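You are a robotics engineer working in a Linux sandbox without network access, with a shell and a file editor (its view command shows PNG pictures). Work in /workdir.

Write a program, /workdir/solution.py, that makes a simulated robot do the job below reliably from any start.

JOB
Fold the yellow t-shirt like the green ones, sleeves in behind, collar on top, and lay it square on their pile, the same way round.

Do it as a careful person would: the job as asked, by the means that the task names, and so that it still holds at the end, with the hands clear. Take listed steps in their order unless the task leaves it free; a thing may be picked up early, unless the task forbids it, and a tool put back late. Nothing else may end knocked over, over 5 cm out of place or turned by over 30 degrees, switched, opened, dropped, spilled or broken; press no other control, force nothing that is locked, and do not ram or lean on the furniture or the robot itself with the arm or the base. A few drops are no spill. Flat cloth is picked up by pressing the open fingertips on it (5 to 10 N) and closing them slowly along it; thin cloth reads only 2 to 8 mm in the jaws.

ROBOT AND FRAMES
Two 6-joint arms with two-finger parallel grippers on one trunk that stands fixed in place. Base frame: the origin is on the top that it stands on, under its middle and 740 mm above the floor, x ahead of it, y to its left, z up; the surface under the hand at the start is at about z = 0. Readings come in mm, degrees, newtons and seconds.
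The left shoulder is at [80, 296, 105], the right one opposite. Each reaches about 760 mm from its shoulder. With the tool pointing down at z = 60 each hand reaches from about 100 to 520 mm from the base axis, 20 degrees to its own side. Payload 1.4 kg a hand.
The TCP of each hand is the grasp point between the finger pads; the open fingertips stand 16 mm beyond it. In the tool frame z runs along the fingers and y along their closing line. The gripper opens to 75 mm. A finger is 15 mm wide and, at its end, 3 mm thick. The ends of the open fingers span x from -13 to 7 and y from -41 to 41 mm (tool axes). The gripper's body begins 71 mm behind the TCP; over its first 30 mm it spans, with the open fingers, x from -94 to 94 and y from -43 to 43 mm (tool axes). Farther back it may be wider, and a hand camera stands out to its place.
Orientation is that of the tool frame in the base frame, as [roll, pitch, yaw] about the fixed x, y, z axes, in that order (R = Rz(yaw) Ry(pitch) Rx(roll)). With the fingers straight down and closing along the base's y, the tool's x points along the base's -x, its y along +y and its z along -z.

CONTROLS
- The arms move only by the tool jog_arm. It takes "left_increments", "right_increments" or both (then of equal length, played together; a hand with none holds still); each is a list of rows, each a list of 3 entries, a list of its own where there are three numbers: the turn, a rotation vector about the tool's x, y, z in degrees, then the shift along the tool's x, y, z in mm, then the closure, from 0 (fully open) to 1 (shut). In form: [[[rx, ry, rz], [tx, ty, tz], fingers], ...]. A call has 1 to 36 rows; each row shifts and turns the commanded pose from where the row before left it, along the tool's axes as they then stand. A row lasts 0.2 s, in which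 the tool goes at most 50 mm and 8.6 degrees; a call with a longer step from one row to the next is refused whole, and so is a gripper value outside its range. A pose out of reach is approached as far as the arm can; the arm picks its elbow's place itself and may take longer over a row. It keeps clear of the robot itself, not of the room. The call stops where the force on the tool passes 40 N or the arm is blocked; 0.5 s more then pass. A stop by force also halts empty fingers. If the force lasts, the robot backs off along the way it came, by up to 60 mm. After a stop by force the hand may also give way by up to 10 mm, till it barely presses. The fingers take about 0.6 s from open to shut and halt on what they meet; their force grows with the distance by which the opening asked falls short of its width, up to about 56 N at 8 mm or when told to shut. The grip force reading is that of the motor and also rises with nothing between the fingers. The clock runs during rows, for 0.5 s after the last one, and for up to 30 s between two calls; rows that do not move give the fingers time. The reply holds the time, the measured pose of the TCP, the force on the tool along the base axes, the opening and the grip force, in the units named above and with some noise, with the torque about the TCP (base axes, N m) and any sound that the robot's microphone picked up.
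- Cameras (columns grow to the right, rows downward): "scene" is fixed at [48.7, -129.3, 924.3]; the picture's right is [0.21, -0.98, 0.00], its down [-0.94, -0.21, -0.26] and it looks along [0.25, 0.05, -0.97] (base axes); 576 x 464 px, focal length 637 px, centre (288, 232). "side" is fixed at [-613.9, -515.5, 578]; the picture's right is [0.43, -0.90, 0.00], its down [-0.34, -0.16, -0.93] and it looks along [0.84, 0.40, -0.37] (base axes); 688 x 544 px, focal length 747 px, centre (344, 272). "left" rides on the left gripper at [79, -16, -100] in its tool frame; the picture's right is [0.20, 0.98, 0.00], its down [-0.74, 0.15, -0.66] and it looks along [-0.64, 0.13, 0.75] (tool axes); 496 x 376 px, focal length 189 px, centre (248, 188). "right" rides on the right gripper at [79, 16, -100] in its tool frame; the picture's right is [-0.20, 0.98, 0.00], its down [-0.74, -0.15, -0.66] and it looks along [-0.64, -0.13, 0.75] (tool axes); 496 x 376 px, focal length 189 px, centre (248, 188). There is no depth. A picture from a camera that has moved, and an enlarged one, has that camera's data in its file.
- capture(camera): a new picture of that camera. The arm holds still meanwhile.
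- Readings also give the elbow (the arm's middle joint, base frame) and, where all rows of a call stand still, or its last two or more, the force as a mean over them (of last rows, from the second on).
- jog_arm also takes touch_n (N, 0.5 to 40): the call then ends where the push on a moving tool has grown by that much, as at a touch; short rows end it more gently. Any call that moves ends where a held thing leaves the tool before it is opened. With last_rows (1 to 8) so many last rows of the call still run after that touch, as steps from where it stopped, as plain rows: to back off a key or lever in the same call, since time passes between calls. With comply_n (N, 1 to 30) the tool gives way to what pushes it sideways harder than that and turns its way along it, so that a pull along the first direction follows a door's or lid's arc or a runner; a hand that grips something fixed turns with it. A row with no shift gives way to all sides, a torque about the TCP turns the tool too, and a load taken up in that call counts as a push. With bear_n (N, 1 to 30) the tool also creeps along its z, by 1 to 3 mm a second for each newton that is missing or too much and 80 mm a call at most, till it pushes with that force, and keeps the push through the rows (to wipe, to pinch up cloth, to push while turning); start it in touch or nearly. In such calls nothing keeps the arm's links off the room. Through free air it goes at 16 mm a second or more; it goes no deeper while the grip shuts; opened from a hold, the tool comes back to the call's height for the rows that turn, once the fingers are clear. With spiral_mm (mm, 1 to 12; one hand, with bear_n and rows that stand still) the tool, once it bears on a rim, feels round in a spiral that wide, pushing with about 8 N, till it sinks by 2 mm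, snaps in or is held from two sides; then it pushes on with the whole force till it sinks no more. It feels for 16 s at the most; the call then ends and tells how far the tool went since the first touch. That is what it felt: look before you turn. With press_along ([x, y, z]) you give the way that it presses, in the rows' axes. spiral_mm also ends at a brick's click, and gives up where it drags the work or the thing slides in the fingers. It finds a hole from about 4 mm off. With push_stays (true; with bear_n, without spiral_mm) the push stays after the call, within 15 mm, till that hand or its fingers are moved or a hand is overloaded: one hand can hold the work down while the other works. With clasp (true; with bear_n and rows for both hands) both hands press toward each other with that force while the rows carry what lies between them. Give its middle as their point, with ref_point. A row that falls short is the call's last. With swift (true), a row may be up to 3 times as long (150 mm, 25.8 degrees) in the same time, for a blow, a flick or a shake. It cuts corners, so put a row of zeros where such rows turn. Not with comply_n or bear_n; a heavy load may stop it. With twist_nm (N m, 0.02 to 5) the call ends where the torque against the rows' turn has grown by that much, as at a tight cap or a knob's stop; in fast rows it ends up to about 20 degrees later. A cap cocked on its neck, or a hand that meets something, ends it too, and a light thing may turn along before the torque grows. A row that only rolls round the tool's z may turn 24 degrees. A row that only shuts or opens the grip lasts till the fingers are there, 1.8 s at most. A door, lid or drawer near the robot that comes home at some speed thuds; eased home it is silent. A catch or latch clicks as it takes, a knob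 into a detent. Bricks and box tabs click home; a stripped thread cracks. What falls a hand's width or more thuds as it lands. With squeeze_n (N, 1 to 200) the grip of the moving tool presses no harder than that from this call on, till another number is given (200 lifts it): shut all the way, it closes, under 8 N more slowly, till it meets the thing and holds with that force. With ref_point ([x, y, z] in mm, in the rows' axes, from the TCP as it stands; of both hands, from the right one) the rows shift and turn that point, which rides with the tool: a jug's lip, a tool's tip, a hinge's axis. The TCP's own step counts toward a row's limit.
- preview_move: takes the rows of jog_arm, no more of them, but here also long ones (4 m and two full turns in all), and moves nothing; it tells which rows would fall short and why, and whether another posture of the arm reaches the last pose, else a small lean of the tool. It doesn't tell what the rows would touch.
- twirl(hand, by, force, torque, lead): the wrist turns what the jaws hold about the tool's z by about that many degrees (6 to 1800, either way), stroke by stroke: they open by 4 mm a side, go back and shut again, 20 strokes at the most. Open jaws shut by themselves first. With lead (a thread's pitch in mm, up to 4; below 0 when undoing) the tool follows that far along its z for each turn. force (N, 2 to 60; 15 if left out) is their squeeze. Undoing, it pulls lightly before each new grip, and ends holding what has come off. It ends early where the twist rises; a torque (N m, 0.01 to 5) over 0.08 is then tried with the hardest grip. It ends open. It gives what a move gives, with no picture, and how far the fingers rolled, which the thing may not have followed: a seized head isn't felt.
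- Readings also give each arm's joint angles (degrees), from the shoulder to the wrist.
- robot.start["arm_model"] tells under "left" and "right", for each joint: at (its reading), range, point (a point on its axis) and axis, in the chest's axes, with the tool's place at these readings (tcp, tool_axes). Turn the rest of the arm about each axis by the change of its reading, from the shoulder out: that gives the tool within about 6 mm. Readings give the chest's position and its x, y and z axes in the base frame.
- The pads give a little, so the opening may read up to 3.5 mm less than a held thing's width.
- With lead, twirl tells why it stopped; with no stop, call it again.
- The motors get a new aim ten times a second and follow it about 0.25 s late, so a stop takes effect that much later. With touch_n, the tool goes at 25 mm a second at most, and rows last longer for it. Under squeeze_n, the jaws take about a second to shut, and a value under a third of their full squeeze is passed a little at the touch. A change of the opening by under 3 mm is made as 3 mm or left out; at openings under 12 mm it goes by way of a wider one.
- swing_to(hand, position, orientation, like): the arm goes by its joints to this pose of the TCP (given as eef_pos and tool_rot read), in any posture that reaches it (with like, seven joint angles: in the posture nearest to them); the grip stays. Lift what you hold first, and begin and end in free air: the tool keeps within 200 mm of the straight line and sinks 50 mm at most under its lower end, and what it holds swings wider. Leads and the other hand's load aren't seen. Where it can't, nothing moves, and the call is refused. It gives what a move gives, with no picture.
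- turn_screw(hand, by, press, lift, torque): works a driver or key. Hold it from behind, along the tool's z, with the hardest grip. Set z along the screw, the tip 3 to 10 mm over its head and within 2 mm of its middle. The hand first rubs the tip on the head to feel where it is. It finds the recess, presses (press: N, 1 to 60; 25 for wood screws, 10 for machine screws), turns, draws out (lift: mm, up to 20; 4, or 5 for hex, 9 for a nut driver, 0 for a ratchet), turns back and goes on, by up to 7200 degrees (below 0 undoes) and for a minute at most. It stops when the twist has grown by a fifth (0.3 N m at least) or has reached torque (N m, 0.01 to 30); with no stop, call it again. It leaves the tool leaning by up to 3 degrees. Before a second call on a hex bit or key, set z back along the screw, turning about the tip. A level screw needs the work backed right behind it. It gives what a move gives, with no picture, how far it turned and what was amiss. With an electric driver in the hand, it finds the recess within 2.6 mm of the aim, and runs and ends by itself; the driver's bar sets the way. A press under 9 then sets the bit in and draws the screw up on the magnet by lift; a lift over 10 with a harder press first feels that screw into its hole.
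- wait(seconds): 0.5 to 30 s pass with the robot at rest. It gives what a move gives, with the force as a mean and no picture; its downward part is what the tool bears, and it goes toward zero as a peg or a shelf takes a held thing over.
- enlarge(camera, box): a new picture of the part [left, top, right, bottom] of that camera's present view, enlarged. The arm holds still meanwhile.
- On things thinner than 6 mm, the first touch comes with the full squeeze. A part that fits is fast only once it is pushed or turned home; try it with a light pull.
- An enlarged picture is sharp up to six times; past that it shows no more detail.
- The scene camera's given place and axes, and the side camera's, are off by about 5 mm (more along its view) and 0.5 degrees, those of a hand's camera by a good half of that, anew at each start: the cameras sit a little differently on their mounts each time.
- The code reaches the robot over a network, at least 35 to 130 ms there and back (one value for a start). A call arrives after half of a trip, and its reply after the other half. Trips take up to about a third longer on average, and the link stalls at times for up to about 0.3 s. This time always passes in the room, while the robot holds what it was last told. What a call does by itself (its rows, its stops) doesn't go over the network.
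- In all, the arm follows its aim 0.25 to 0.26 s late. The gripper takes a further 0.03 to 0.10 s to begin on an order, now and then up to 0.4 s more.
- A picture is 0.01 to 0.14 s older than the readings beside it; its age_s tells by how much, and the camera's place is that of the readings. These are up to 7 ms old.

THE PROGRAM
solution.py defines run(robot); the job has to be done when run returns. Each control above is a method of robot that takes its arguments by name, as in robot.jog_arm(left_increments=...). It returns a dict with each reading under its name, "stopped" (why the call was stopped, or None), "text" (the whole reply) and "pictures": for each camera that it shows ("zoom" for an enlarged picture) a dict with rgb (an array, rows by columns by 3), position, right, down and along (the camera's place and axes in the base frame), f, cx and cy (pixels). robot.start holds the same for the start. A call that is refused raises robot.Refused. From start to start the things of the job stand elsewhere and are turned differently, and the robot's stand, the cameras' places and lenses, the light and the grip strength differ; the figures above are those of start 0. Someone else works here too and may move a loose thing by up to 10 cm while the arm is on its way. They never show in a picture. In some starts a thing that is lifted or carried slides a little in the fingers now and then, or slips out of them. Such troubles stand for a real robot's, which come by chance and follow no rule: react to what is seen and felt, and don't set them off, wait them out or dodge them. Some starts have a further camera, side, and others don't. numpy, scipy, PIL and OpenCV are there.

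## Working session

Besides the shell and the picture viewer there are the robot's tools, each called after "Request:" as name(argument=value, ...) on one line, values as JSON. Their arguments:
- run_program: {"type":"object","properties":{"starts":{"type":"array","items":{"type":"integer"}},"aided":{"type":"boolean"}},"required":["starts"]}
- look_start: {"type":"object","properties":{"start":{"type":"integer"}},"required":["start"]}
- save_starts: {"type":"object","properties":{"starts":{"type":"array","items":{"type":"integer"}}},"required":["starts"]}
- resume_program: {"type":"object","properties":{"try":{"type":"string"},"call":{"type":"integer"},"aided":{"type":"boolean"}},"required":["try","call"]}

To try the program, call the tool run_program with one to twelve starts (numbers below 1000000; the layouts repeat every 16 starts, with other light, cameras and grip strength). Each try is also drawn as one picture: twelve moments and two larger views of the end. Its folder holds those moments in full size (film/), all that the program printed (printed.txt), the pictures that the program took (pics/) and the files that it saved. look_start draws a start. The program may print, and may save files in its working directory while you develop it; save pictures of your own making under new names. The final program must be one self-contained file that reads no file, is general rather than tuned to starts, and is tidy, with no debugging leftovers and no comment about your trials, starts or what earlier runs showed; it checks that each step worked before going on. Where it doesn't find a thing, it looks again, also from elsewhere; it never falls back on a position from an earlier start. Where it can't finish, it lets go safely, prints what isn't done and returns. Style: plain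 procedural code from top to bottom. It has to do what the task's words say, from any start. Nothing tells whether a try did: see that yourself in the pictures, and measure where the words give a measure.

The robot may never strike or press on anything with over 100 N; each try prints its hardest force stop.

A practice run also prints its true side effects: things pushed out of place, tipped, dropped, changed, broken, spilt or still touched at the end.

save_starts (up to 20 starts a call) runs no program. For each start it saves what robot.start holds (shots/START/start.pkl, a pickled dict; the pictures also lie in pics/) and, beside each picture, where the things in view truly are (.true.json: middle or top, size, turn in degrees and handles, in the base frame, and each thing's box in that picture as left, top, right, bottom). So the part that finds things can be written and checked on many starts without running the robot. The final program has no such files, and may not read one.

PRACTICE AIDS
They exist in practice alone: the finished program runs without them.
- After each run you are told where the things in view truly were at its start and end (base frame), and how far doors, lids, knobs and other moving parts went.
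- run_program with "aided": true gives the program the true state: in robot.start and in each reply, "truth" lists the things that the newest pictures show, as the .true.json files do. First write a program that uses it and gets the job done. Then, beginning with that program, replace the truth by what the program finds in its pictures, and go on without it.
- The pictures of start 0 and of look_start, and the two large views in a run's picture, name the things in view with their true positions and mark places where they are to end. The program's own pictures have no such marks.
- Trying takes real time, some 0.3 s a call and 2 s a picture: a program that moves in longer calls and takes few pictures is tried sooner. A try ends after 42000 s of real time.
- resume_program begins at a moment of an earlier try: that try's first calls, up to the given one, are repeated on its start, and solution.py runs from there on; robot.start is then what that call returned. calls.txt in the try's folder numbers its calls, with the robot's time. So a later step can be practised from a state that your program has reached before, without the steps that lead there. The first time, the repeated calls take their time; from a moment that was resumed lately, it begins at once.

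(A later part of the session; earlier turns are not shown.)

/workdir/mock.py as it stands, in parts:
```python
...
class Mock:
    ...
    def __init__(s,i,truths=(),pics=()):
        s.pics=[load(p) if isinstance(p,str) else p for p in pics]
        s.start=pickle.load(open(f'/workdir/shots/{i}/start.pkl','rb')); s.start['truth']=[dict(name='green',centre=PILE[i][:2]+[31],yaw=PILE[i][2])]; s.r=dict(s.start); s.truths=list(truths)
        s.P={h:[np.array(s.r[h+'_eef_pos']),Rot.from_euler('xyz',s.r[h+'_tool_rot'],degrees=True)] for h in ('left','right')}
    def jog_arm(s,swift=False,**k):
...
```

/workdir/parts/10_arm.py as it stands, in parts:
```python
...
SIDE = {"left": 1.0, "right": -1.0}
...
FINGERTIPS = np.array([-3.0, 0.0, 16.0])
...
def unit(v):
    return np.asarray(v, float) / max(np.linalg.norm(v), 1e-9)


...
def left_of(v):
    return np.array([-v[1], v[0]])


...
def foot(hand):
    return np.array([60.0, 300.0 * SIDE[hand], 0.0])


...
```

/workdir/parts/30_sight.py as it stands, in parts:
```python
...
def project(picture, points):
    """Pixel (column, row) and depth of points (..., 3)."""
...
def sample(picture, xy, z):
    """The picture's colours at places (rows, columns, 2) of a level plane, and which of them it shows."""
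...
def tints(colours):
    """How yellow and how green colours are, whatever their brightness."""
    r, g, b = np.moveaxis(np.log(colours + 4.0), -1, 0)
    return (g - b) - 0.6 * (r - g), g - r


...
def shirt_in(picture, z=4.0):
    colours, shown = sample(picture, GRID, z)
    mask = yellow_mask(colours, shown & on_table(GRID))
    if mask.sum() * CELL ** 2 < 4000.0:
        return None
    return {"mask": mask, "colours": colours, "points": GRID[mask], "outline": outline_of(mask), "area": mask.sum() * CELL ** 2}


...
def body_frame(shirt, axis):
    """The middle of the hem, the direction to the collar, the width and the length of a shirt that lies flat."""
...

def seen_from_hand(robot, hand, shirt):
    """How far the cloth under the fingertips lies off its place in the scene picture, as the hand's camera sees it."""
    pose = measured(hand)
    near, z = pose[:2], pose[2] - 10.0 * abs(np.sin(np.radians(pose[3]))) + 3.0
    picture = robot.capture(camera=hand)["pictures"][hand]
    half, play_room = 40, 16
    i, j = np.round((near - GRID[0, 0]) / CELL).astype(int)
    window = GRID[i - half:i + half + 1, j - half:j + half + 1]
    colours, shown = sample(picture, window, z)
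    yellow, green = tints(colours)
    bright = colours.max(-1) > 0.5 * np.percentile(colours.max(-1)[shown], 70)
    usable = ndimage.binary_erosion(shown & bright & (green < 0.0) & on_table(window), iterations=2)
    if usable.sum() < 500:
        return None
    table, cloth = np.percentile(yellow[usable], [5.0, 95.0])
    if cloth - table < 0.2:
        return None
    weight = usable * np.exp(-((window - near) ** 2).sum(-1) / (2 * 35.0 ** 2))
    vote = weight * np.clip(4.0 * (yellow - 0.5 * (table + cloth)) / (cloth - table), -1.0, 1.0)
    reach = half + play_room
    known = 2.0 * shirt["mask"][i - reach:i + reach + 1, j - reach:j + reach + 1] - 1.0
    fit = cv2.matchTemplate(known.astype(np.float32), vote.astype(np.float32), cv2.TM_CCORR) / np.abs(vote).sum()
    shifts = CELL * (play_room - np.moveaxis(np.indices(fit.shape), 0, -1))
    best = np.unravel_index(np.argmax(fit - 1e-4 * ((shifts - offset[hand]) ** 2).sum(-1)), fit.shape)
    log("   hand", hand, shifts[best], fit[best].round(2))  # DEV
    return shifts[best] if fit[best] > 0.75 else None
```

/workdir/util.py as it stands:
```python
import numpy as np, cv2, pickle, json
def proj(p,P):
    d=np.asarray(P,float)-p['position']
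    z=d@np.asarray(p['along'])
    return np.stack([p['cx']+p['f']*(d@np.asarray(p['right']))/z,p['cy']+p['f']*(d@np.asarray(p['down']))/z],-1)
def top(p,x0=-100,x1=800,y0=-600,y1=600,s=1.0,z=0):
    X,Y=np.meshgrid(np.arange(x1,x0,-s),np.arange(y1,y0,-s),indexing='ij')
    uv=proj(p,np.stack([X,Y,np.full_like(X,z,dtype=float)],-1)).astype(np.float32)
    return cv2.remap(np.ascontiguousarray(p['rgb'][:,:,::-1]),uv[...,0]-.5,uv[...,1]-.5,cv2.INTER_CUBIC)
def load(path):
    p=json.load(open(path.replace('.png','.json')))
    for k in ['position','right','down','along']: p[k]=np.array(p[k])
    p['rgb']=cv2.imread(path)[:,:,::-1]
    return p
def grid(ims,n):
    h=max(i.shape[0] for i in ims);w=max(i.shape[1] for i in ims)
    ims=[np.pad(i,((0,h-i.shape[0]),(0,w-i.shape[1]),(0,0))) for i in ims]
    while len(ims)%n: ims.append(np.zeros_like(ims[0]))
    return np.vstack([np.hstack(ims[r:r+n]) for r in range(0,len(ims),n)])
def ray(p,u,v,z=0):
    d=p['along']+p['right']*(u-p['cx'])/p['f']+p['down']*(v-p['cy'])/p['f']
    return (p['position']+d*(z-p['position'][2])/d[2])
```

View /workdir/v/a.png

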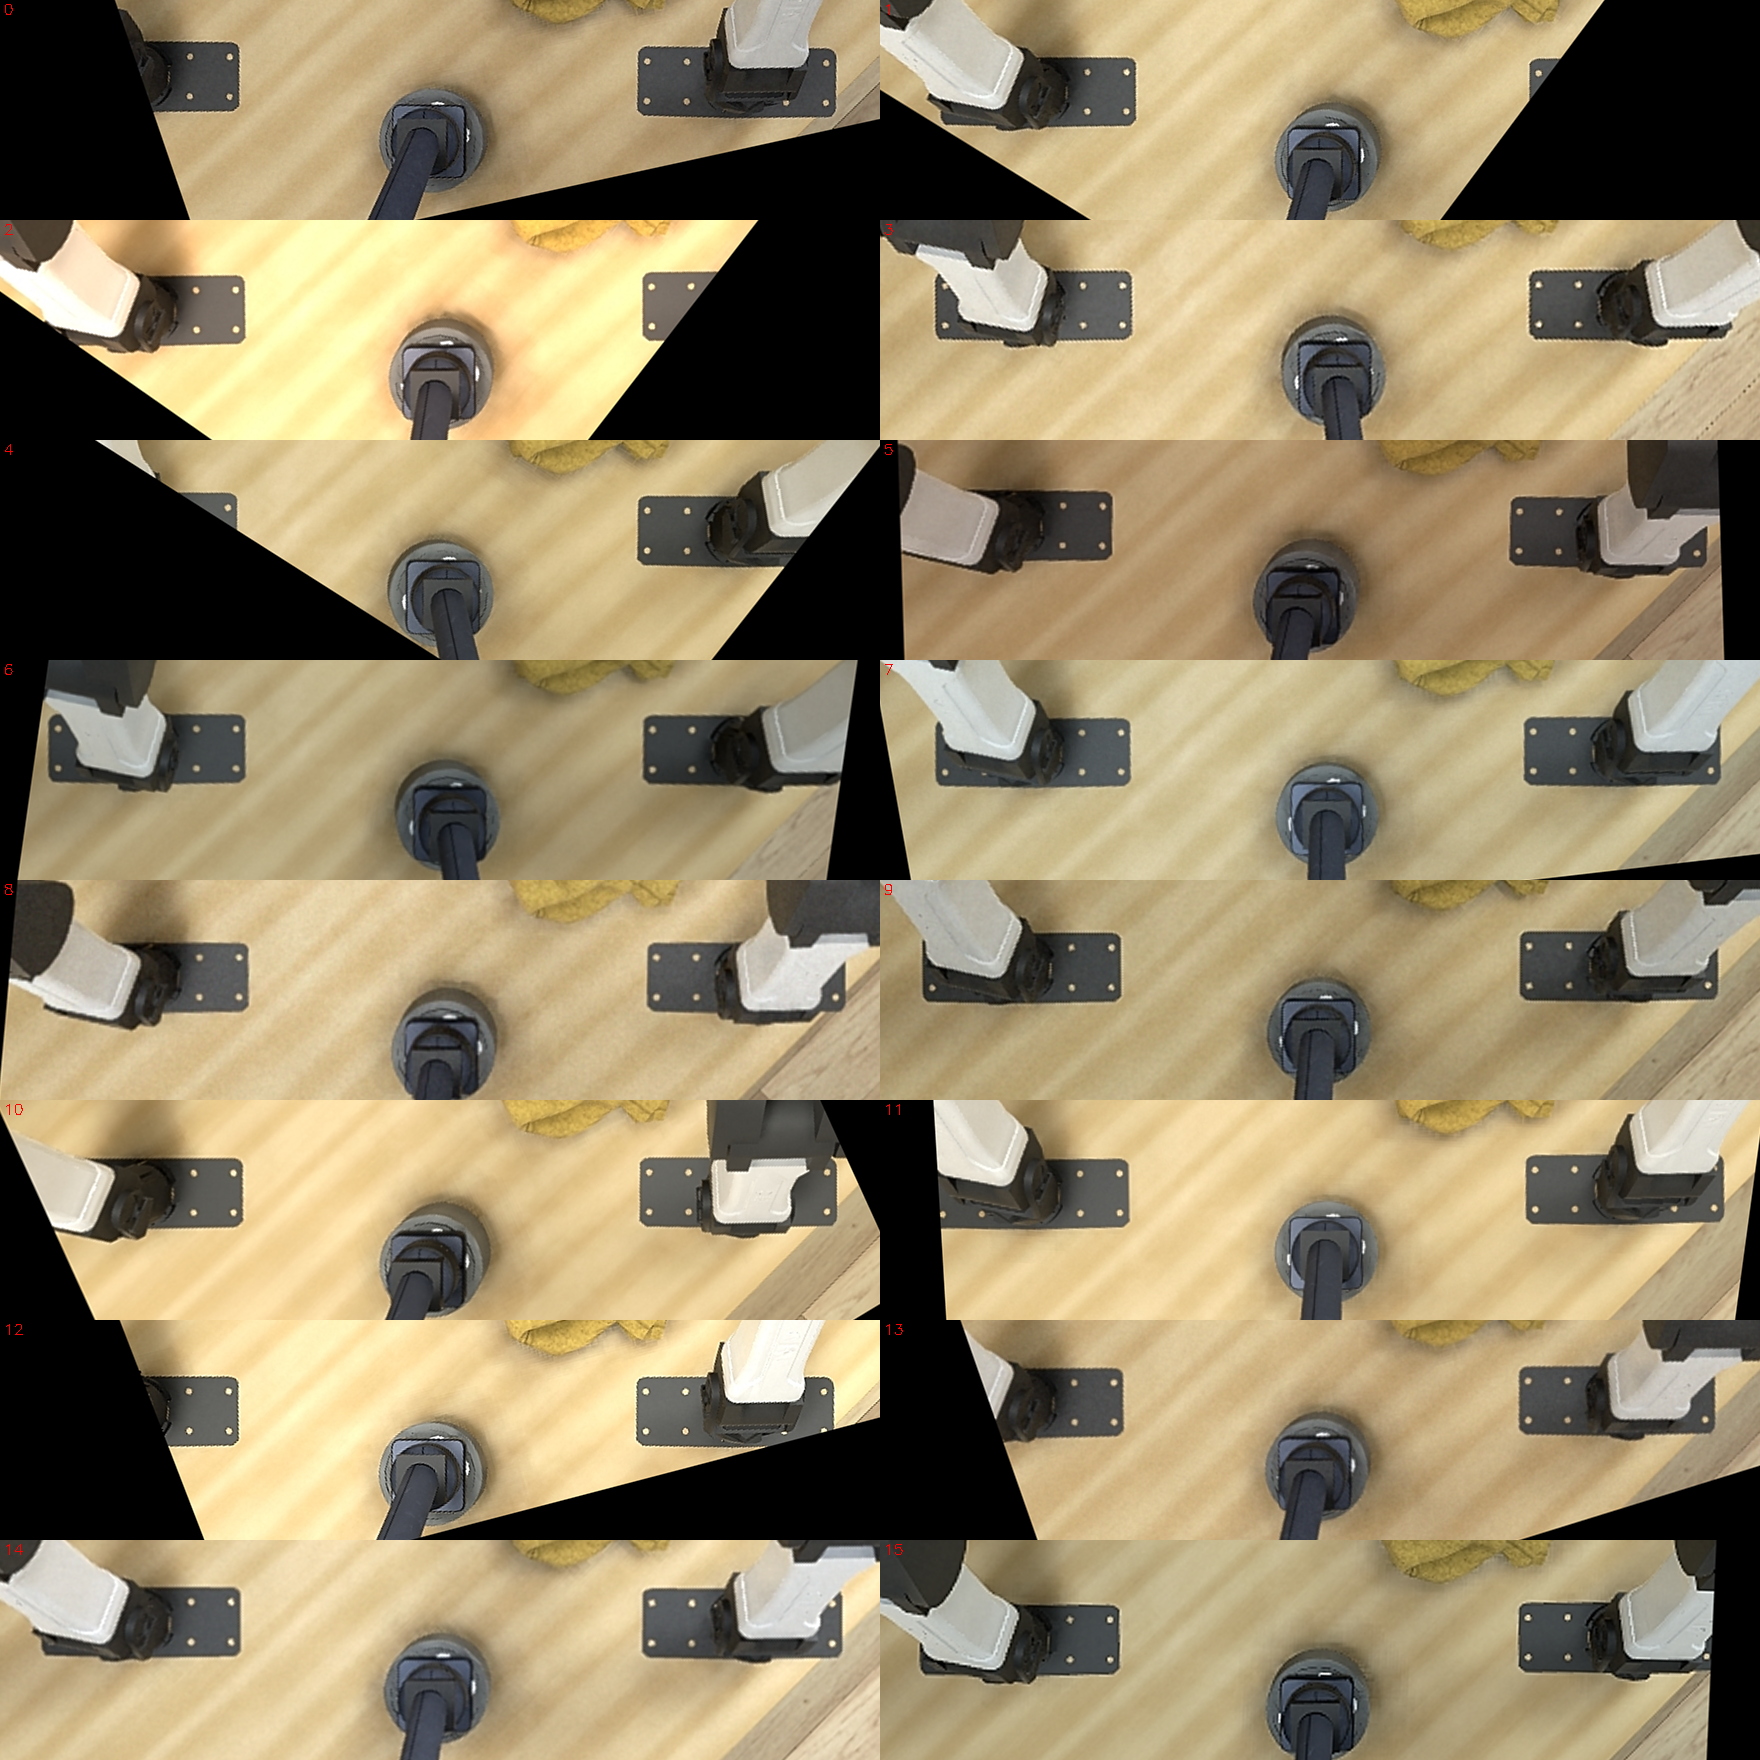

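```bash
cd /workdir && python - <<'E'
s=open('parts/30_sight.py').read()
s=s[:s.index('def seen_from_hand')]
s+='''def plate_seen(picture, hand):
    """Where the inner end of an arm's base plate seems to be, and where it is; None if it is out of view."""
    x, y = np.meshgrid(np.arange(-25.0, 145.5, 0.5), np.arange(145.0, 265.5, 0.5), indexing="ij")
    plate = (np.abs(x - foot(hand)[0]) < 35.0) & (y > 200.0)
    colours, shown = sample(picture, np.stack([x, SIDE[hand] * y], -1)[50:-50, 50:-50], 2.0)
    if shown.mean() < 0.3:
        return None
    dark, bright = np.percentile(colours.sum(-1)[shown], [3.0, 80.0])
    vote = shown * np.clip(4.0 * (0.5 * (dark + bright) - colours.sum(-1)) / (bright - dark + 1.0), -1.0, 1.0)
    fit = cv2.matchTemplate(2.0 * plate.astype(np.float32) - 1.0, vote.astype(np.float32), cv2.TM_CCORR) / np.abs(vote).sum()
    if fit.max() < 0.8:
        return None
    shift = 25.0 - 0.5 * np.array(np.unravel_index(np.argmax(fit), fit.shape))
    place = np.array([foot(hand)[0], 200.0 * SIDE[hand], 2.0])
    return place + [shift[0], SIDE[hand] * shift[1], 0.0], place


def remounted(picture, error):
    """The picture with its camera shifted (mm) and turned (degrees) by error."""
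    turn = Rot.from_rotvec(error[3:], degrees=True)
    axes = {k: turn.apply(np.array(picture[k], float)) for k in ("right", "down", "along")}
    return {**picture, **axes, "position": np.asarray(picture["position"], float) + error[:3]}


def scene_error(picture):
    """How the scene camera sits on its mount, judged by the robot's own base plates."""
    marks = [mark for mark in (plate_seen(picture, hand) for hand in SIDE) if mark]

    def misfit(error):
        pixels = [project(remounted(picture, error), true)[0] - project(picture, seen)[0] for seen, true in marks]
        return np.concatenate(pixels + [error / [5.0, 5.0, 8.0, 0.5, 0.5, 0.5]])

    return optimize.least_squares(misfit, np.zeros(6)).x
'''
open('parts/30_sight.py','w').write(s)
E
cat > L.py <<'E'
import glob,re,pickle,json,numpy as np,cv2
from util import load,grid,top
exec(''.join(open(f).read() for f in sorted(glob.glob('/workdir/parts/[0-7]*.py'))))
def log(*a): print(*a)
def start(i): return pickle.load(open(f'/workdir/shots/{i}/start.pkl','rb'))
def zooms(run): return sorted(glob.glob(f'/workdir/runs/{run}/pics/*zoom.png'))
E
python - <<'E'
from L import *
for i in range(16):
    p=start(i)['pictures']['scene']
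    m=[plate_seen(p,h) for h in SIDE]; e=scene_error(p)
    q=remounted(p,e)
    out=[i,[None if k is None else (k[0]-k[1])[:2].tolist() for k in m],e.round(1).tolist()]
    s=shirt_in(q,10); P=s['points']; out+=[P.mean(0).round().tolist(), shirt_in(p,10)['points'].mean(0).round().tolist()]
    try:
        T=np.array(eval(re.findall(r'truth (.*)',open(f'runs/016_start{i}/log.txt').read())[2])[0])
        z=load(zooms(f'016_start{i}')[2])
        for pic in (z,remounted(z,e)):
            b=body_frame(shirt_in(pic),-np.array([.7,.714])); out.append((T[:2,:2].mean(0)-b['hem']).round().tolist())
    except Exception as ex: pass
    print(*out)
E
```

```text
0 [[14.0, 3.5], [9.0, 2.5]] [-2.8, -0.6, -1.2, -0.1, 0.5, 0.6] [220.0, -167.0] [230.0, -166.0] [-22.0, -7.0] [-7.0, -7.0]
1 [[-2.0, -13.0], [-3.5, -9.5]] [1.2, 2.1, 4.7, 0.5, -0.2, 0.1] [217.0, -168.0] [213.0, -178.0] [5.0, 15.0] [-1.0, 2.0]
2 [[-0.5, -3.0], [3.0, -3.0]] [-0.5, 0.7, -0.2, 0.1, 0.1, -0.4] [217.0, -169.0] [219.0, -171.0] [2.0, 5.0] [2.0, 5.0]
3 [[4.0, -10.5], [4.5, -10.5]] [-1.0, 2.5, 0.4, 0.4, 0.2, -0.1] [217.0, -171.0] [221.0, -182.0] [-8.0, 8.0] [-5.0, -1.0]
4 [[2.5, 4.0], [-1.0, 1.0]] [-0.6, -1.1, -5.4, -0.1, 0.1, 0.4] [219.0, -173.0] [219.0, -172.0] [-8.0, -0.0] [-4.0, -0.0]
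5 [[3.0, 10.5], [-3.0, 9.5]] [0.2, -2.2, -1.1, -0.3, -0.0, 0.6] [216.0, -168.0] [215.0, -160.0] [-4.0, 2.0] [-1.0, 8.0]
6 [[0.5, -4.0], [-1.0, -5.0]] [-0.1, 1.0, -1.2, 0.2, 0.0, 0.1] [216.0, -171.0] [216.0, -175.0] [-9.0, 9.0] [-9.0, 4.0]
7 [[-2.5, -8.5], [-1.5, -5.0]] [0.8, 1.6, 5.9, 0.3, -0.1, -0.1] [218.0, -170.0] [216.0, -175.0] [7.0, 8.0] [1.0, 1.0]
8 [[-8.5, -6.0], [-9.0, -7.5]] [1.8, 1.7, -2.2, 0.3, -0.3, -0.0] [216.0, -169.0] [208.0, -176.0]
9 [[2.5, 1.0], [3.5, -0.5]] [-0.9, 0.0, -2.1, -0.0, 0.1, -0.1] [219.0, -169.0] [222.0, -169.0] [-10.0, -1.0] [-7.0, -0.0]
10 [[-4.0, 0.5], [-3.5, 1.0]] [1.0, -0.4, 1.2, -0.0, -0.2, -0.1] [217.0, -167.0] [213.0, -166.0] [4.0, -6.0] [-1.0, -6.0]
11 [[-2.5, -7.0], [1.0, -6.5]] [0.2, 1.7, 0.7, 0.3, -0.0, -0.4] [221.0, -170.0] [221.0, -175.0] [1.0, 5.0] [-2.0, 1.0]
12 [[-0.5, 4.0], [-1.5, 3.5]] [0.3, -0.9, -0.4, -0.2, -0.1, 0.1] [220.0, -167.0] [219.0, -164.0]
13 [[7.0, -1.0], [8.5, 0.5]] [-1.8, -0.1, 2.2, -0.0, 0.3, -0.1] [218.0, -167.0] [225.0, -167.0]
14 [[7.5, 2.0], [6.0, -2.5]] [-2.1, 0.6, -6.3, 0.0, 0.3, 0.1] [219.0, -169.0] [226.0, -171.0]
15 [[-10.5, 2.5], [-8.5, 1.0]] [2.1, -0.3, -1.7, -0.1, -0.4, -0.2] [217.0, -169.0] [209.0, -168.0]
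```

```bash
cd /workdir && python - <<'E'
from L import *
ims=[]
for i in (0,5,2,6):
    p=start(i)['pictures']['scene']; q=remounted(p,scene_error(p))
    im=top(q,110,350,-300,-40,0.4,15)
    px=lambda x,y:(int((-40-y)/.4),int((350-x)/.4))
    for pt,c in (((168,-183),(0,0,255)),((174,-181),(255,0,0)),((195,-189),(0,255,0)),((161,-141),(0,255,0))): cv2.circle(im,px(*pt),4,c,-1)
    s=shirt_in(q,15)
    for pt in s['outline'][::2]: cv2.circle(im,px(*pt),1,(255,0,255),-1)
    ims.append(im)
cv2.imwrite('v/a.png',grid(ims,2))
E
grep -h "^pinch" runs/016_*/log.txt | awk '$2<12'; for i in 0 1 2 3 4 5 6 7 8 9 10 11; do grep truth runs/016_start$i/log.txt | head -1; done
```

```text
pinch 8.2 r [ 174. -176.   22.] e[-0.  2.  5.] fz 2.3 gap 2.6/43.4
pinch 7.2 r [ 175. -175.   23.] e[-1.  2.  6.] fz 4.6 gap 2.2/50.1
pinch 8.2 r [ 175. -175.   22.] e[-1.  3.  5.] fz 4.1 gap 2.4/52.7
pinch 8.1 r [ 175. -176.   22.] e[-0.  1.  5.] fz 4.1 gap 2.3/57.7
pinch 8.1 r [ 174. -175.   23.] e[-2.  1.  6.] fz 4.1 gap 2.4/37.3
pinch 8.3 r [ 173. -177.   22.] e[-2.  2.  5.] fz 3.1 gap 2.2/52.2
pinch 7.5 r [ 175. -176.   23.] e[-2.  2.  6.] fz 3.7 gap 1.6/51.6
pinch 8.1 r [ 174. -175.   23.] e[-2.  3.  6.] fz 4.6 gap 2.2/43.8
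   truth [[[321,60,1],[328,-41,1],[242,-275,20],[353,178,9]],[202,-27,3],0.39,42]
   truth [[[274,68,1],[256,19,1],[241,-273,22],[376,155,4]],[227,-25,13],0.38,43]
   truth [[[291,10,2],[264,24,3],[239,-276,18],[365,173,12]],[214,-23,2],0.39,48]
   truth [[[307,-48,2],[298,-97,12],[240,-272,18],[383,58,4]],[204,-98,2],0.34,58]
   truth [[[305,133,1],[284,-24,1],[252,-276,12],[308,181,10]],[238,-56,2],0.37,50]
   truth [[[290,31,1],[283,0,1],[242,-271,19],[366,173,8]],[215,-24,2],0.4,44]
   truth [[[269,6,1],[266,36,8],[243,-274,8],[351,119,1]],[224,-21,10],0.38,42]
   truth [[[333,68,1],[258,-3,1],[245,-275,22],[335,182,9]],[198,-34,5],0.43,55]
   truth [[[239,44,2],[265,64,29],[240,-263,12],[351,88,1]],[245,-12,25],0.36,53]
   truth [[[309,2,1],[276,-18,5],[238,-274,9],[332,136,2]],[190,-41,2],0.35,74]
   truth [[[283,23,2],[278,22,4],[241,-273,21],[361,171,9]],[211,-27,4],0.4,46]
   truth [[[347,-53,2],[337,-176,1],[248,-275,21],[308,80,8]],[225,-107,14],0.35,53]
```

View /workdir/v/a.png

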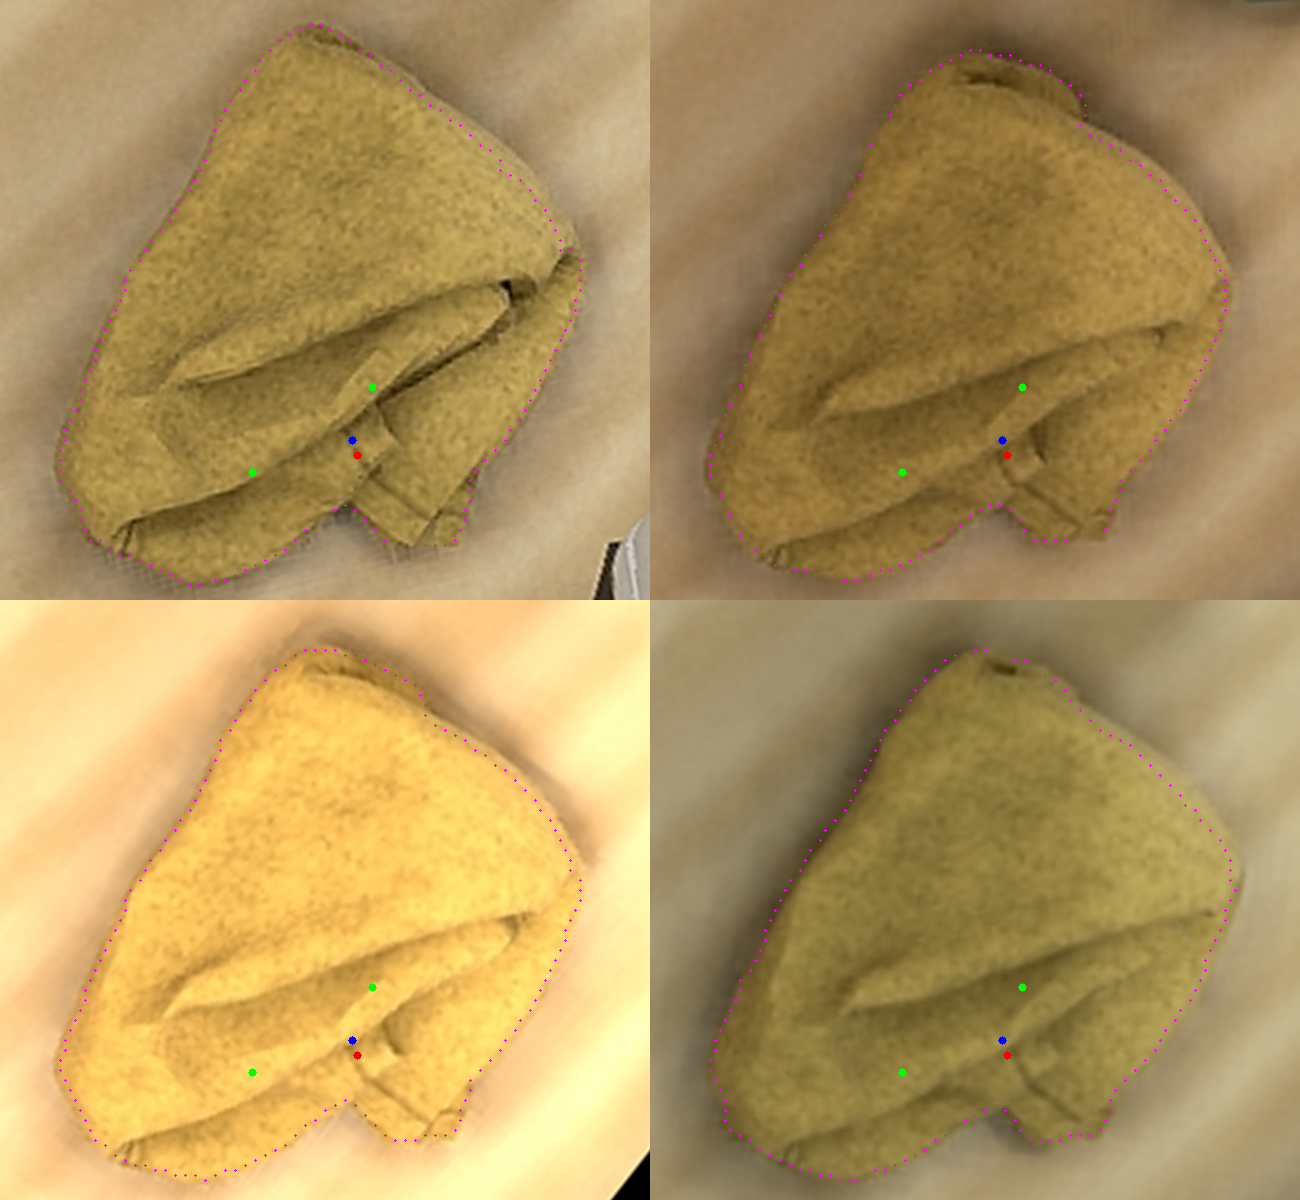

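```bash
cd /workdir && python - <<'E'
from L import *
ims=[]
for s in (0,2,4,5,6,9):
    fs=sorted(f for f in glob.glob(f'runs/016_start{s}/pics/*t.png') if '/000' not in f)[:4]
    for f in fs:
        im=cv2.imread(f)[40:260,88:408]; cv2.putText(im,f'{s} '+f.split('/')[-1][:-4],(3,14),0,0.5,(0,0,255),1); ims.append(cv2.resize(im,None,fx=1.3,fy=1.3))
cv2.imwrite('v/a.png',grid(ims,4))
E
cat runs/016_start0/pics/*_left.json | tail -c 600
```

```text
 "age_s": 0.019}{"position": [441.1, 90.7, 75.3], "right": [0.1501, 0.9834, -0.1016], "down": [0.3999, 0.0335, 0.916], "along": [0.9042, -0.1781, -0.3882], "f": 189.3, "cx": 248.0, "cy": 188.0, "age_s": 0.027}{"position": [298.8, 243.4, 52.4], "right": [0.0582, 0.9907, -0.1235], "down": [0.2121, 0.1087, 0.9712], "along": [0.9755, -0.0827, -0.2037], "f": 189.3, "cx": 248.0, "cy": 188.0, "age_s": 0.019}{"position": [74.8, 394.2, 227.5], "right": [-0.9767, -0.2138, 0.017], "down": [-0.1518, 0.7453, 0.6492], "along": [-0.1515, 0.6315, -0.7604], "f": 189.3, "cx": 248.0, "cy": 188.0, "age_s": 0.038}
```

View /workdir/v/a.png

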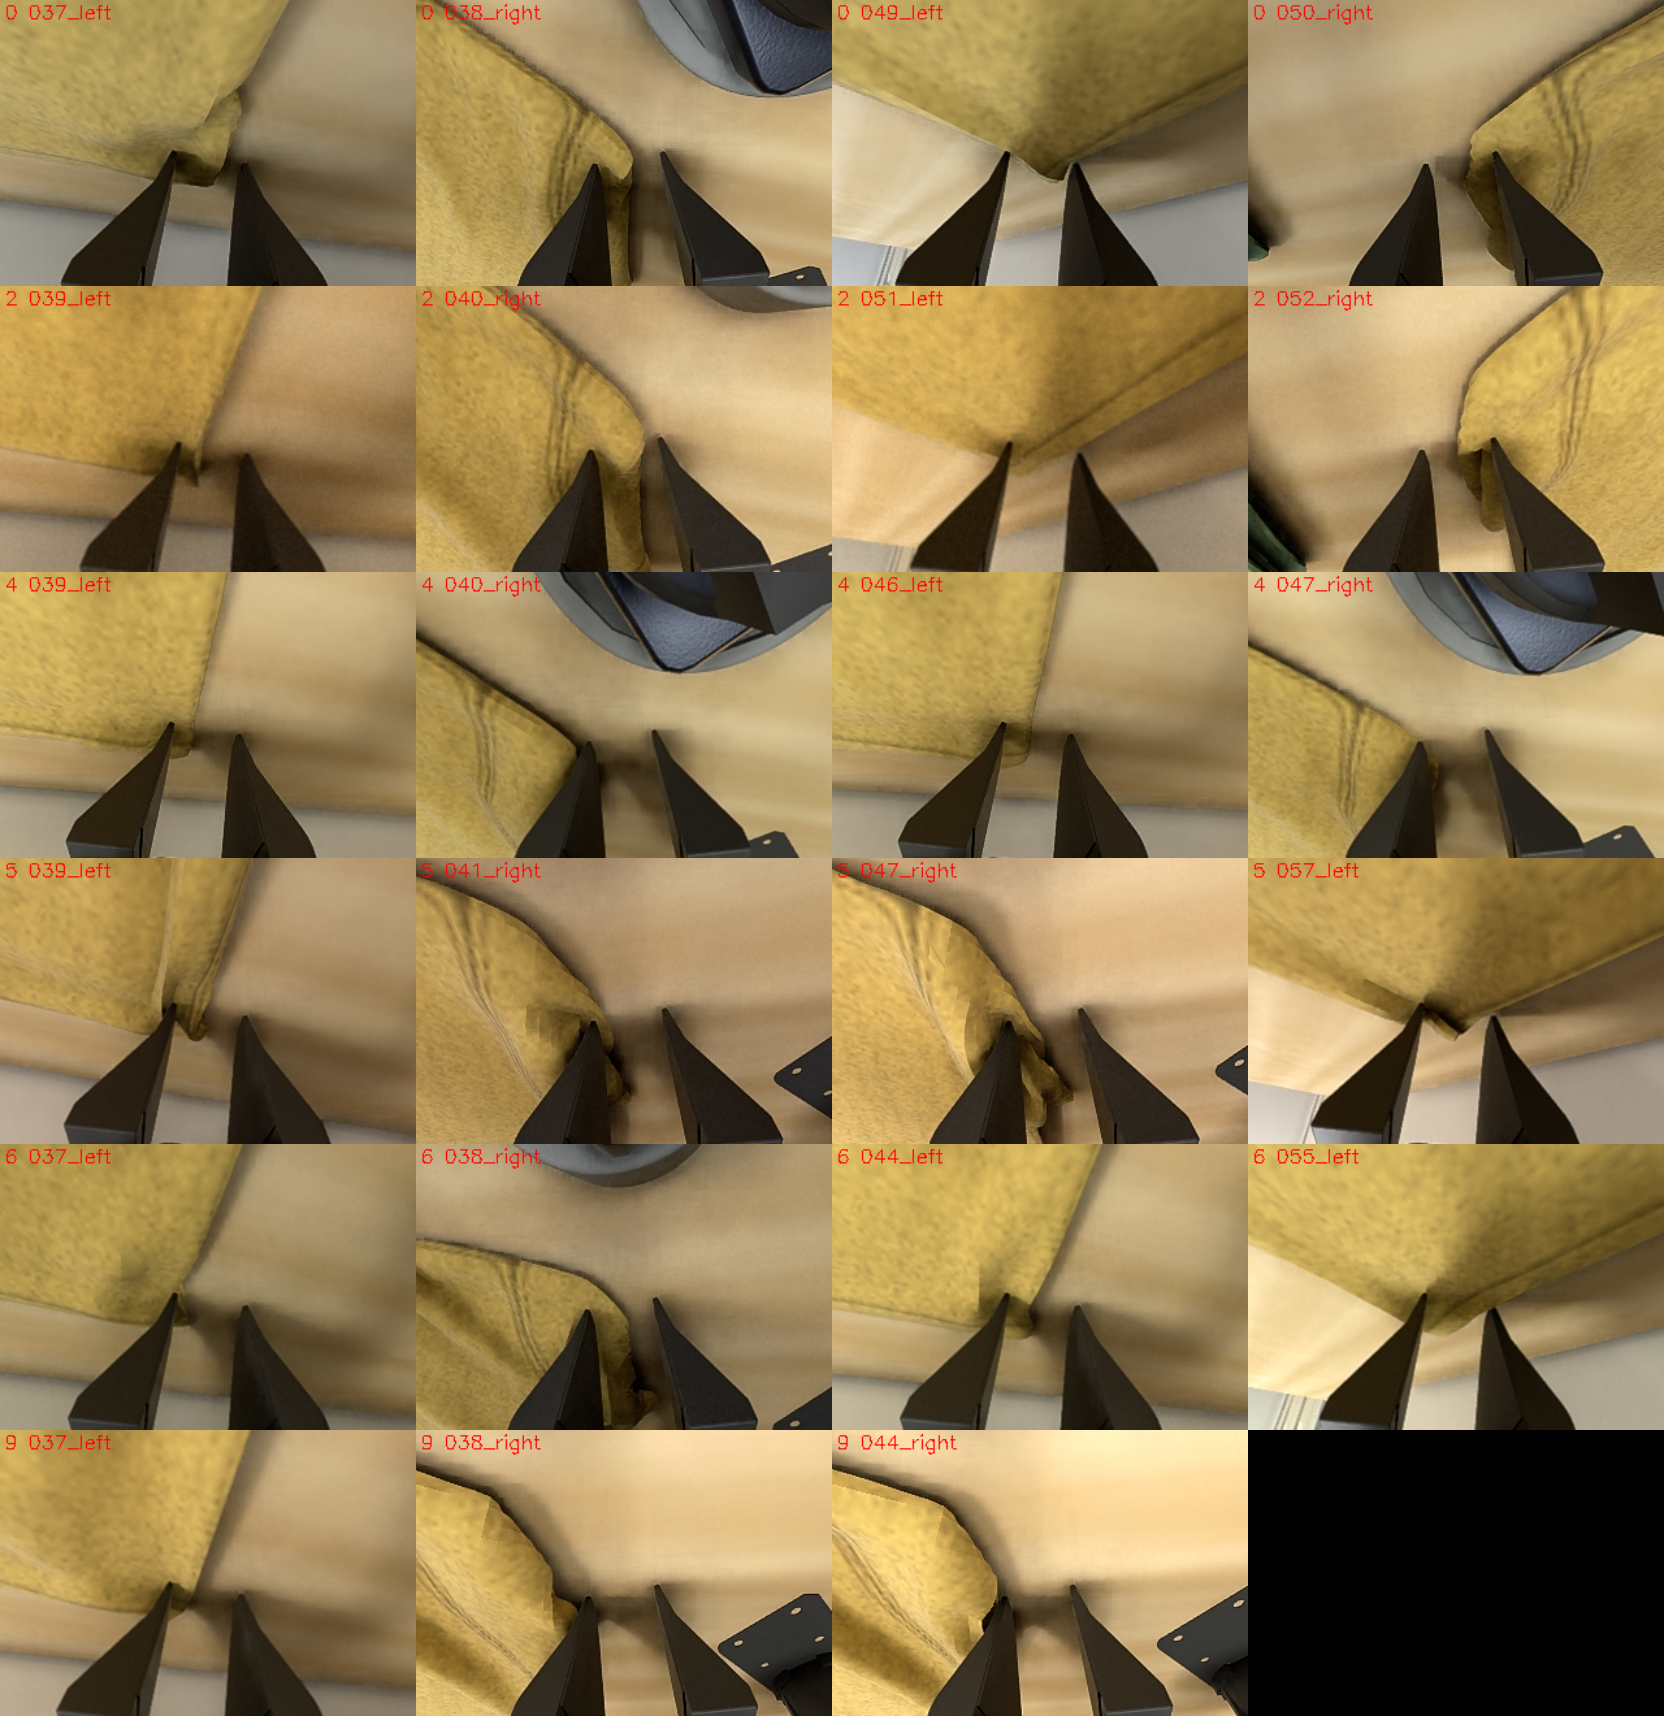

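```bash
cd /workdir && cat > /tmp/e.py <<'E'
from L import *
ims=[];errs=[]
for s in range(12):
    st=start(s)
    fs=sorted(f for f in glob.glob(f'runs/016_start{s}/pics/*t.png') if '/000' not in f)[:4]
    for f in fs:
        h='left' if 'left' in f else 'right'; p=load(f); p0=st['pictures'][h]
        R0=Rot.from_euler('xyz',st[h+'_tool_rot'],degrees=True).as_matrix()
        C0=np.array([p0[k] for k in ('right','down','along')]).T; C=np.array([p[k] for k in ('right','down','along')]).T
        R=C@C0.T@R0; tcp=p['position']+C@C0.T@(np.array(st[h+'_eef_pos'])-p0['position'])
        mid=tcp+R@FINGERTIPS
        im=cv2.imread(f)
        im=cv2.resize(im[110:200,178:318],None,fx=2,fy=2)
        for sg in (-1,1):
            u=project(p,mid+R@[0,sg*18,0])[0]; cv2.circle(im,(int((u[0]-178)*2),int((u[1]-110)*2)),2,(0,0,255),-1)
        e=unit(R[:2,1]); f_=-R[:2,0]; f_=unit(p['position'][:2]-mid[:2]); f_=left_of(e)*np.sign(left_of(e)@f_)
        a=np.arange(-60,60.5,1.0); b=np.arange(6,15,2.0)
        xy=mid[:2]+a[None,:,None]*e+b[:,None,None]*f_
        col,sh=sample(p,xy,mid[2]+2); y=np.median(tints(col)[0],0)
        k=np.ones(12)/12; st_=np.convolve(y,np.r_[k,-k],'same'); st_[:12]=0; st_[-12:]=0
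        j=np.argmax(np.abs(st_)); u=project(p,[*(mid[:2]+e*(a[j]-.5)+f_*10),mid[2]+2])[0]
        cv2.circle(im,(int((u[0]-178)*2),int((u[1]-110)*2)),3,(255,0,0),-1)
        cv2.putText(im,f'{s} {h[0]} {st_[j]:.2f} {a[j]}',(3,14),0,0.5,(0,0,255),1); ims.append(im)
cv2.imwrite('v/a.png',grid(ims,6))
ims=[]
for i in range(16):
    ims.append(cv2.resize(start(i)['pictures']['right']['rgb'][:,:,::-1],None,fx=.8,fy=.8))
    for c in ('right','scene','side'):
        try: g=[t for t in json.load(open(f'shots/{i}/pics/000_{c}.true.json'))['things'] if 'green' in t['name']]
        except Exception: continue
        if len(g)==2: print(i,[(t['centre'][:2],t['yaw']+90,t['size']) for t in g]); break
cv2.imwrite('v/b.png',grid(ims,4))
E
PYTHONPATH=. python /tmp/e.py
```

```text
Traceback (most recent call last):
  File "/tmp/e.py", line 1, in <module>
    from L import *
  File "/workdir/L.py", line 1, in <module>
    import glob,re,pickle,json,numpy as np,cv2
ModuleNotFoundError: No module named 'cv2'
```

View /workdir/v/a.png

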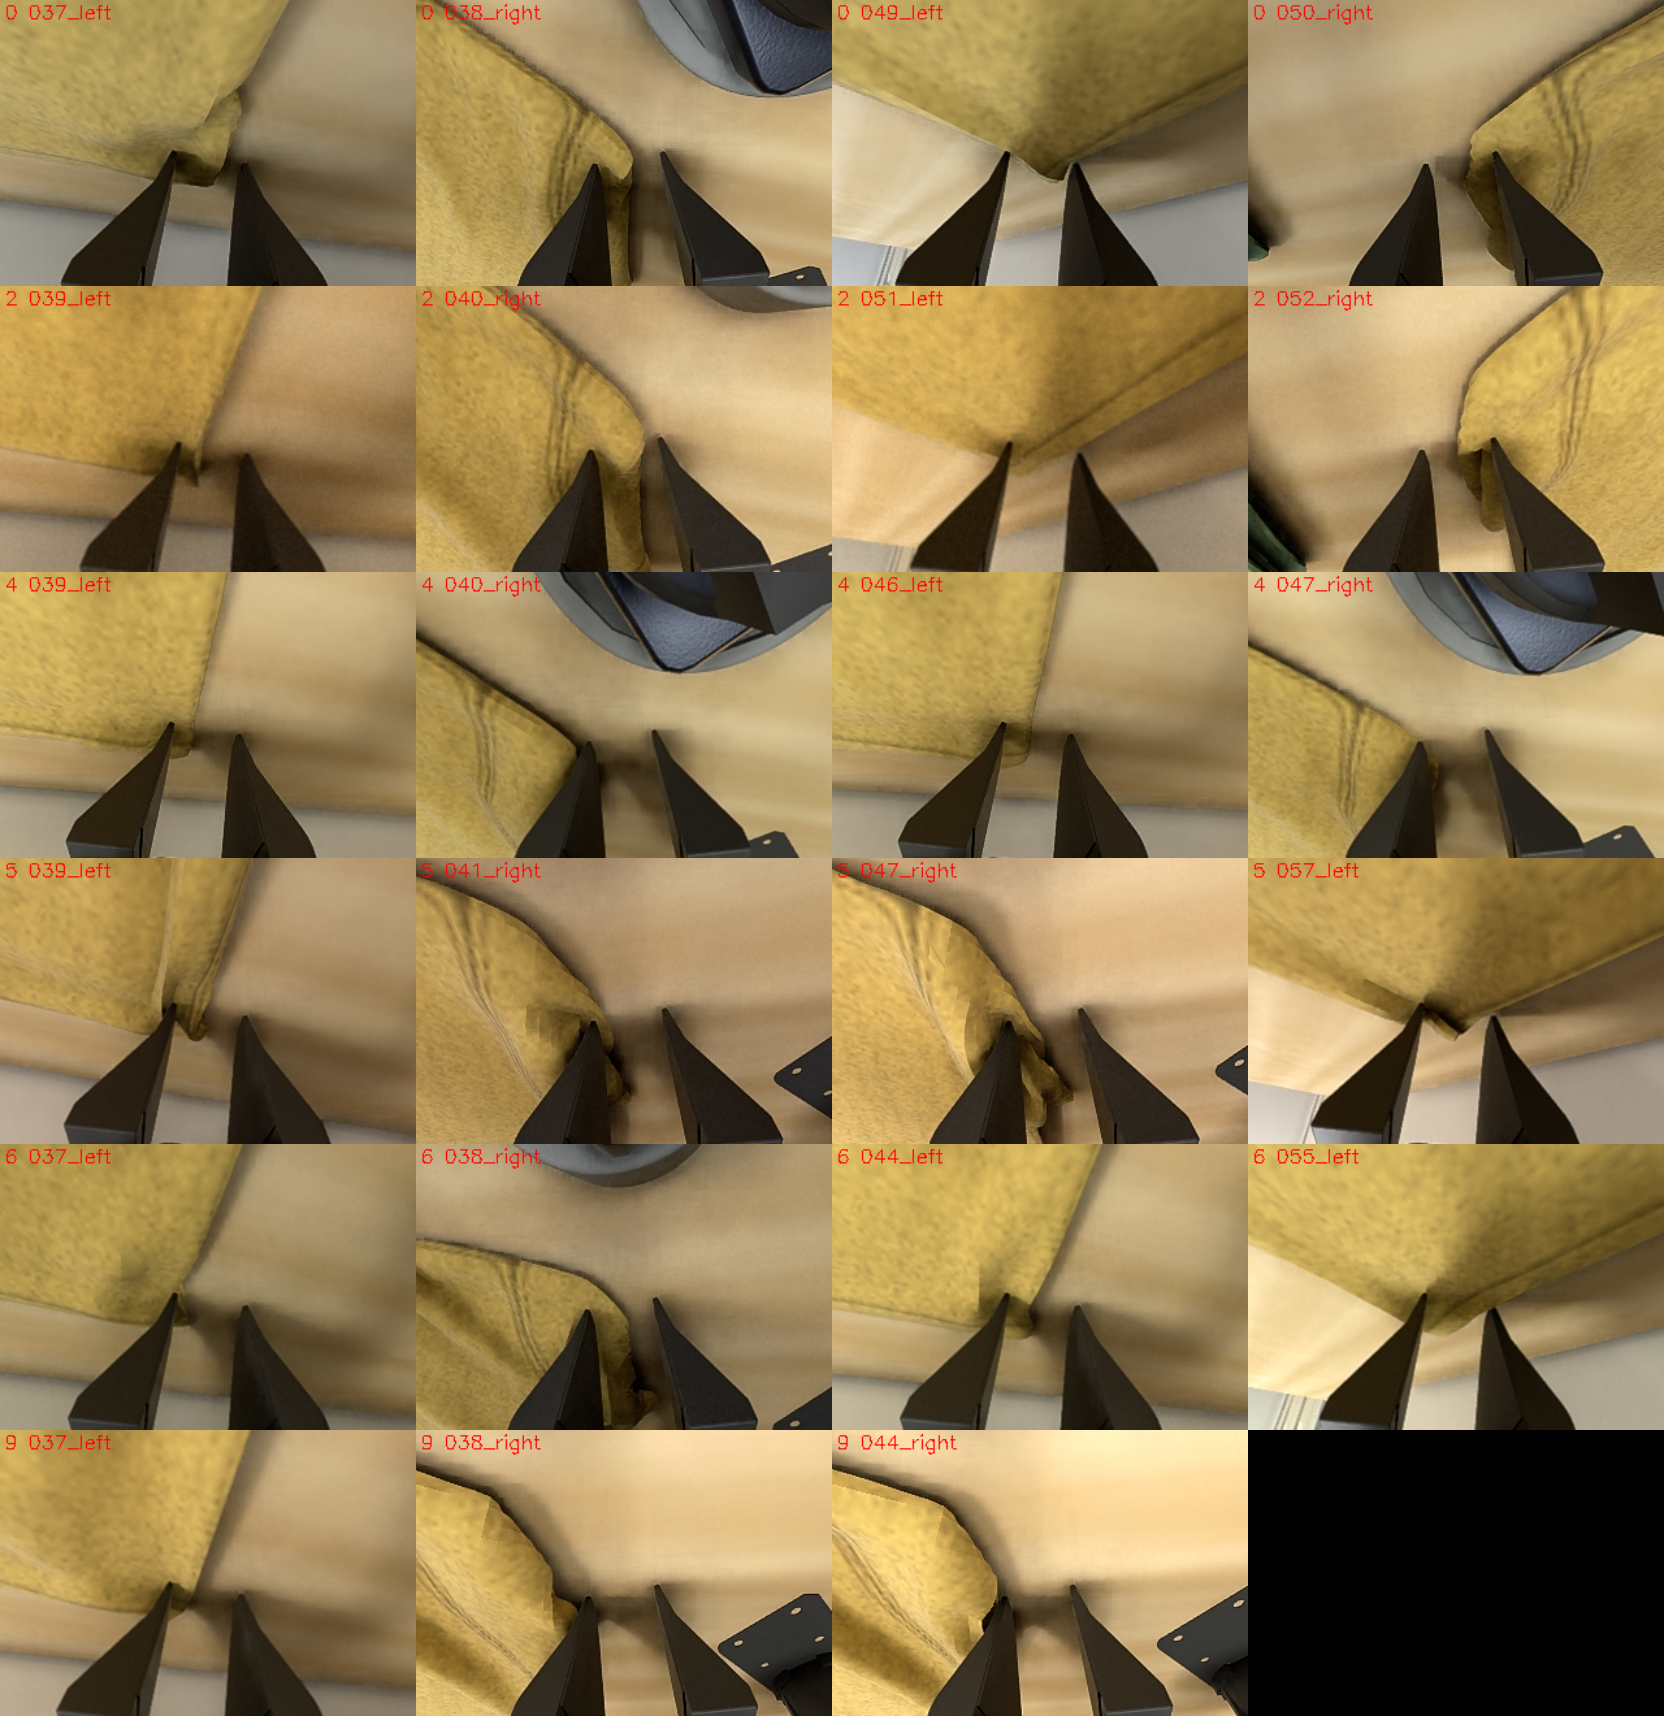

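View /workdir/v/b.png

```text
The path /workdir/v/b.png does not exist. Please provide a valid path.
```

```bash
cd /workdir && python - < /tmp/e.py
```

```text
0 [([449.0, -400.0], 29.0, [189.0, 229.0, 21.0]), ([455.0, -392.0], 27.0, [189.0, 229.0, 21.0])]
1 [([397.0, -492.0], 66.0, [189.0, 229.0, 21.0]), ([397.0, -480.0], 63.0, [189.0, 229.0, 21.0])]
2 [([500.0, -366.0], 33.0, [189.0, 229.0, 21.0]), ([508.0, -360.0], 30.0, [189.0, 229.0, 21.0])]
3 [([450.0, -426.0], 19.0, [189.0, 229.0, 21.0]), ([453.0, -417.0], 17.0, [189.0, 229.0, 21.0])]
4 [([472.0, -367.0], 28.0, [189.0, 229.0, 21.0]), ([478.0, -359.0], 26.0, [189.0, 229.0, 21.0])]
5 [([474.0, -321.0], 17.0, [189.0, 229.0, 21.0]), ([477.0, -312.0], 14.0, [189.0, 229.0, 21.0])]
6 [([525.0, -378.0], 79.0, [189.0, 229.0, 21.0]), ([524.0, -370.0], 76.0, [189.0, 229.0, 21.0])]
7 [([406.0, -432.0], 61.0, [189.0, 229.0, 21.0]), ([404.0, -417.0], 59.0, [189.0, 229.0, 21.0])]
8 [([475.0, -325.0], 38.0, [189.0, 229.0, 21.0]), ([485.0, -320.0], 36.0, [189.0, 229.0, 21.0])]
9 [([524.0, -372.0], 22.0, [189.0, 229.0, 21.0]), ([528.0, -362.0], 19.0, [189.0, 229.0, 21.0])]
10 [([470.0, -387.0], 64.0, [189.0, 229.0, 21.0]), ([469.0, -374.0], 62.0, [189.0, 229.0, 21.0])]
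11 [([469.0, -441.0], 58.0, [189.0, 229.0, 21.0]), ([468.0, -425.0], 55.0, [189.0, 229.0, 21.0])]
12 [([493.0, -341.0], 45.0, [189.0, 229.0, 21.0]), ([498.0, -332.0], 42.0, [189.0, 229.0, 21.0])]
13 [([450.0, -528.0], 49.0, [189.0, 229.0, 21.0]), ([453.0, -515.0], 47.0, [189.0, 229.0, 21.0])]
14 [([449.0, -374.0], 15.0, [189.0, 229.0, 21.0]), ([453.0, -366.0], 13.0, [189.0, 229.0, 21.0])]
15 [([479.0, -364.0], 50.0, [189.0, 229.0, 21.0]), ([482.0, -350.0], 48.0, [189.0, 229.0, 21.0])]
```

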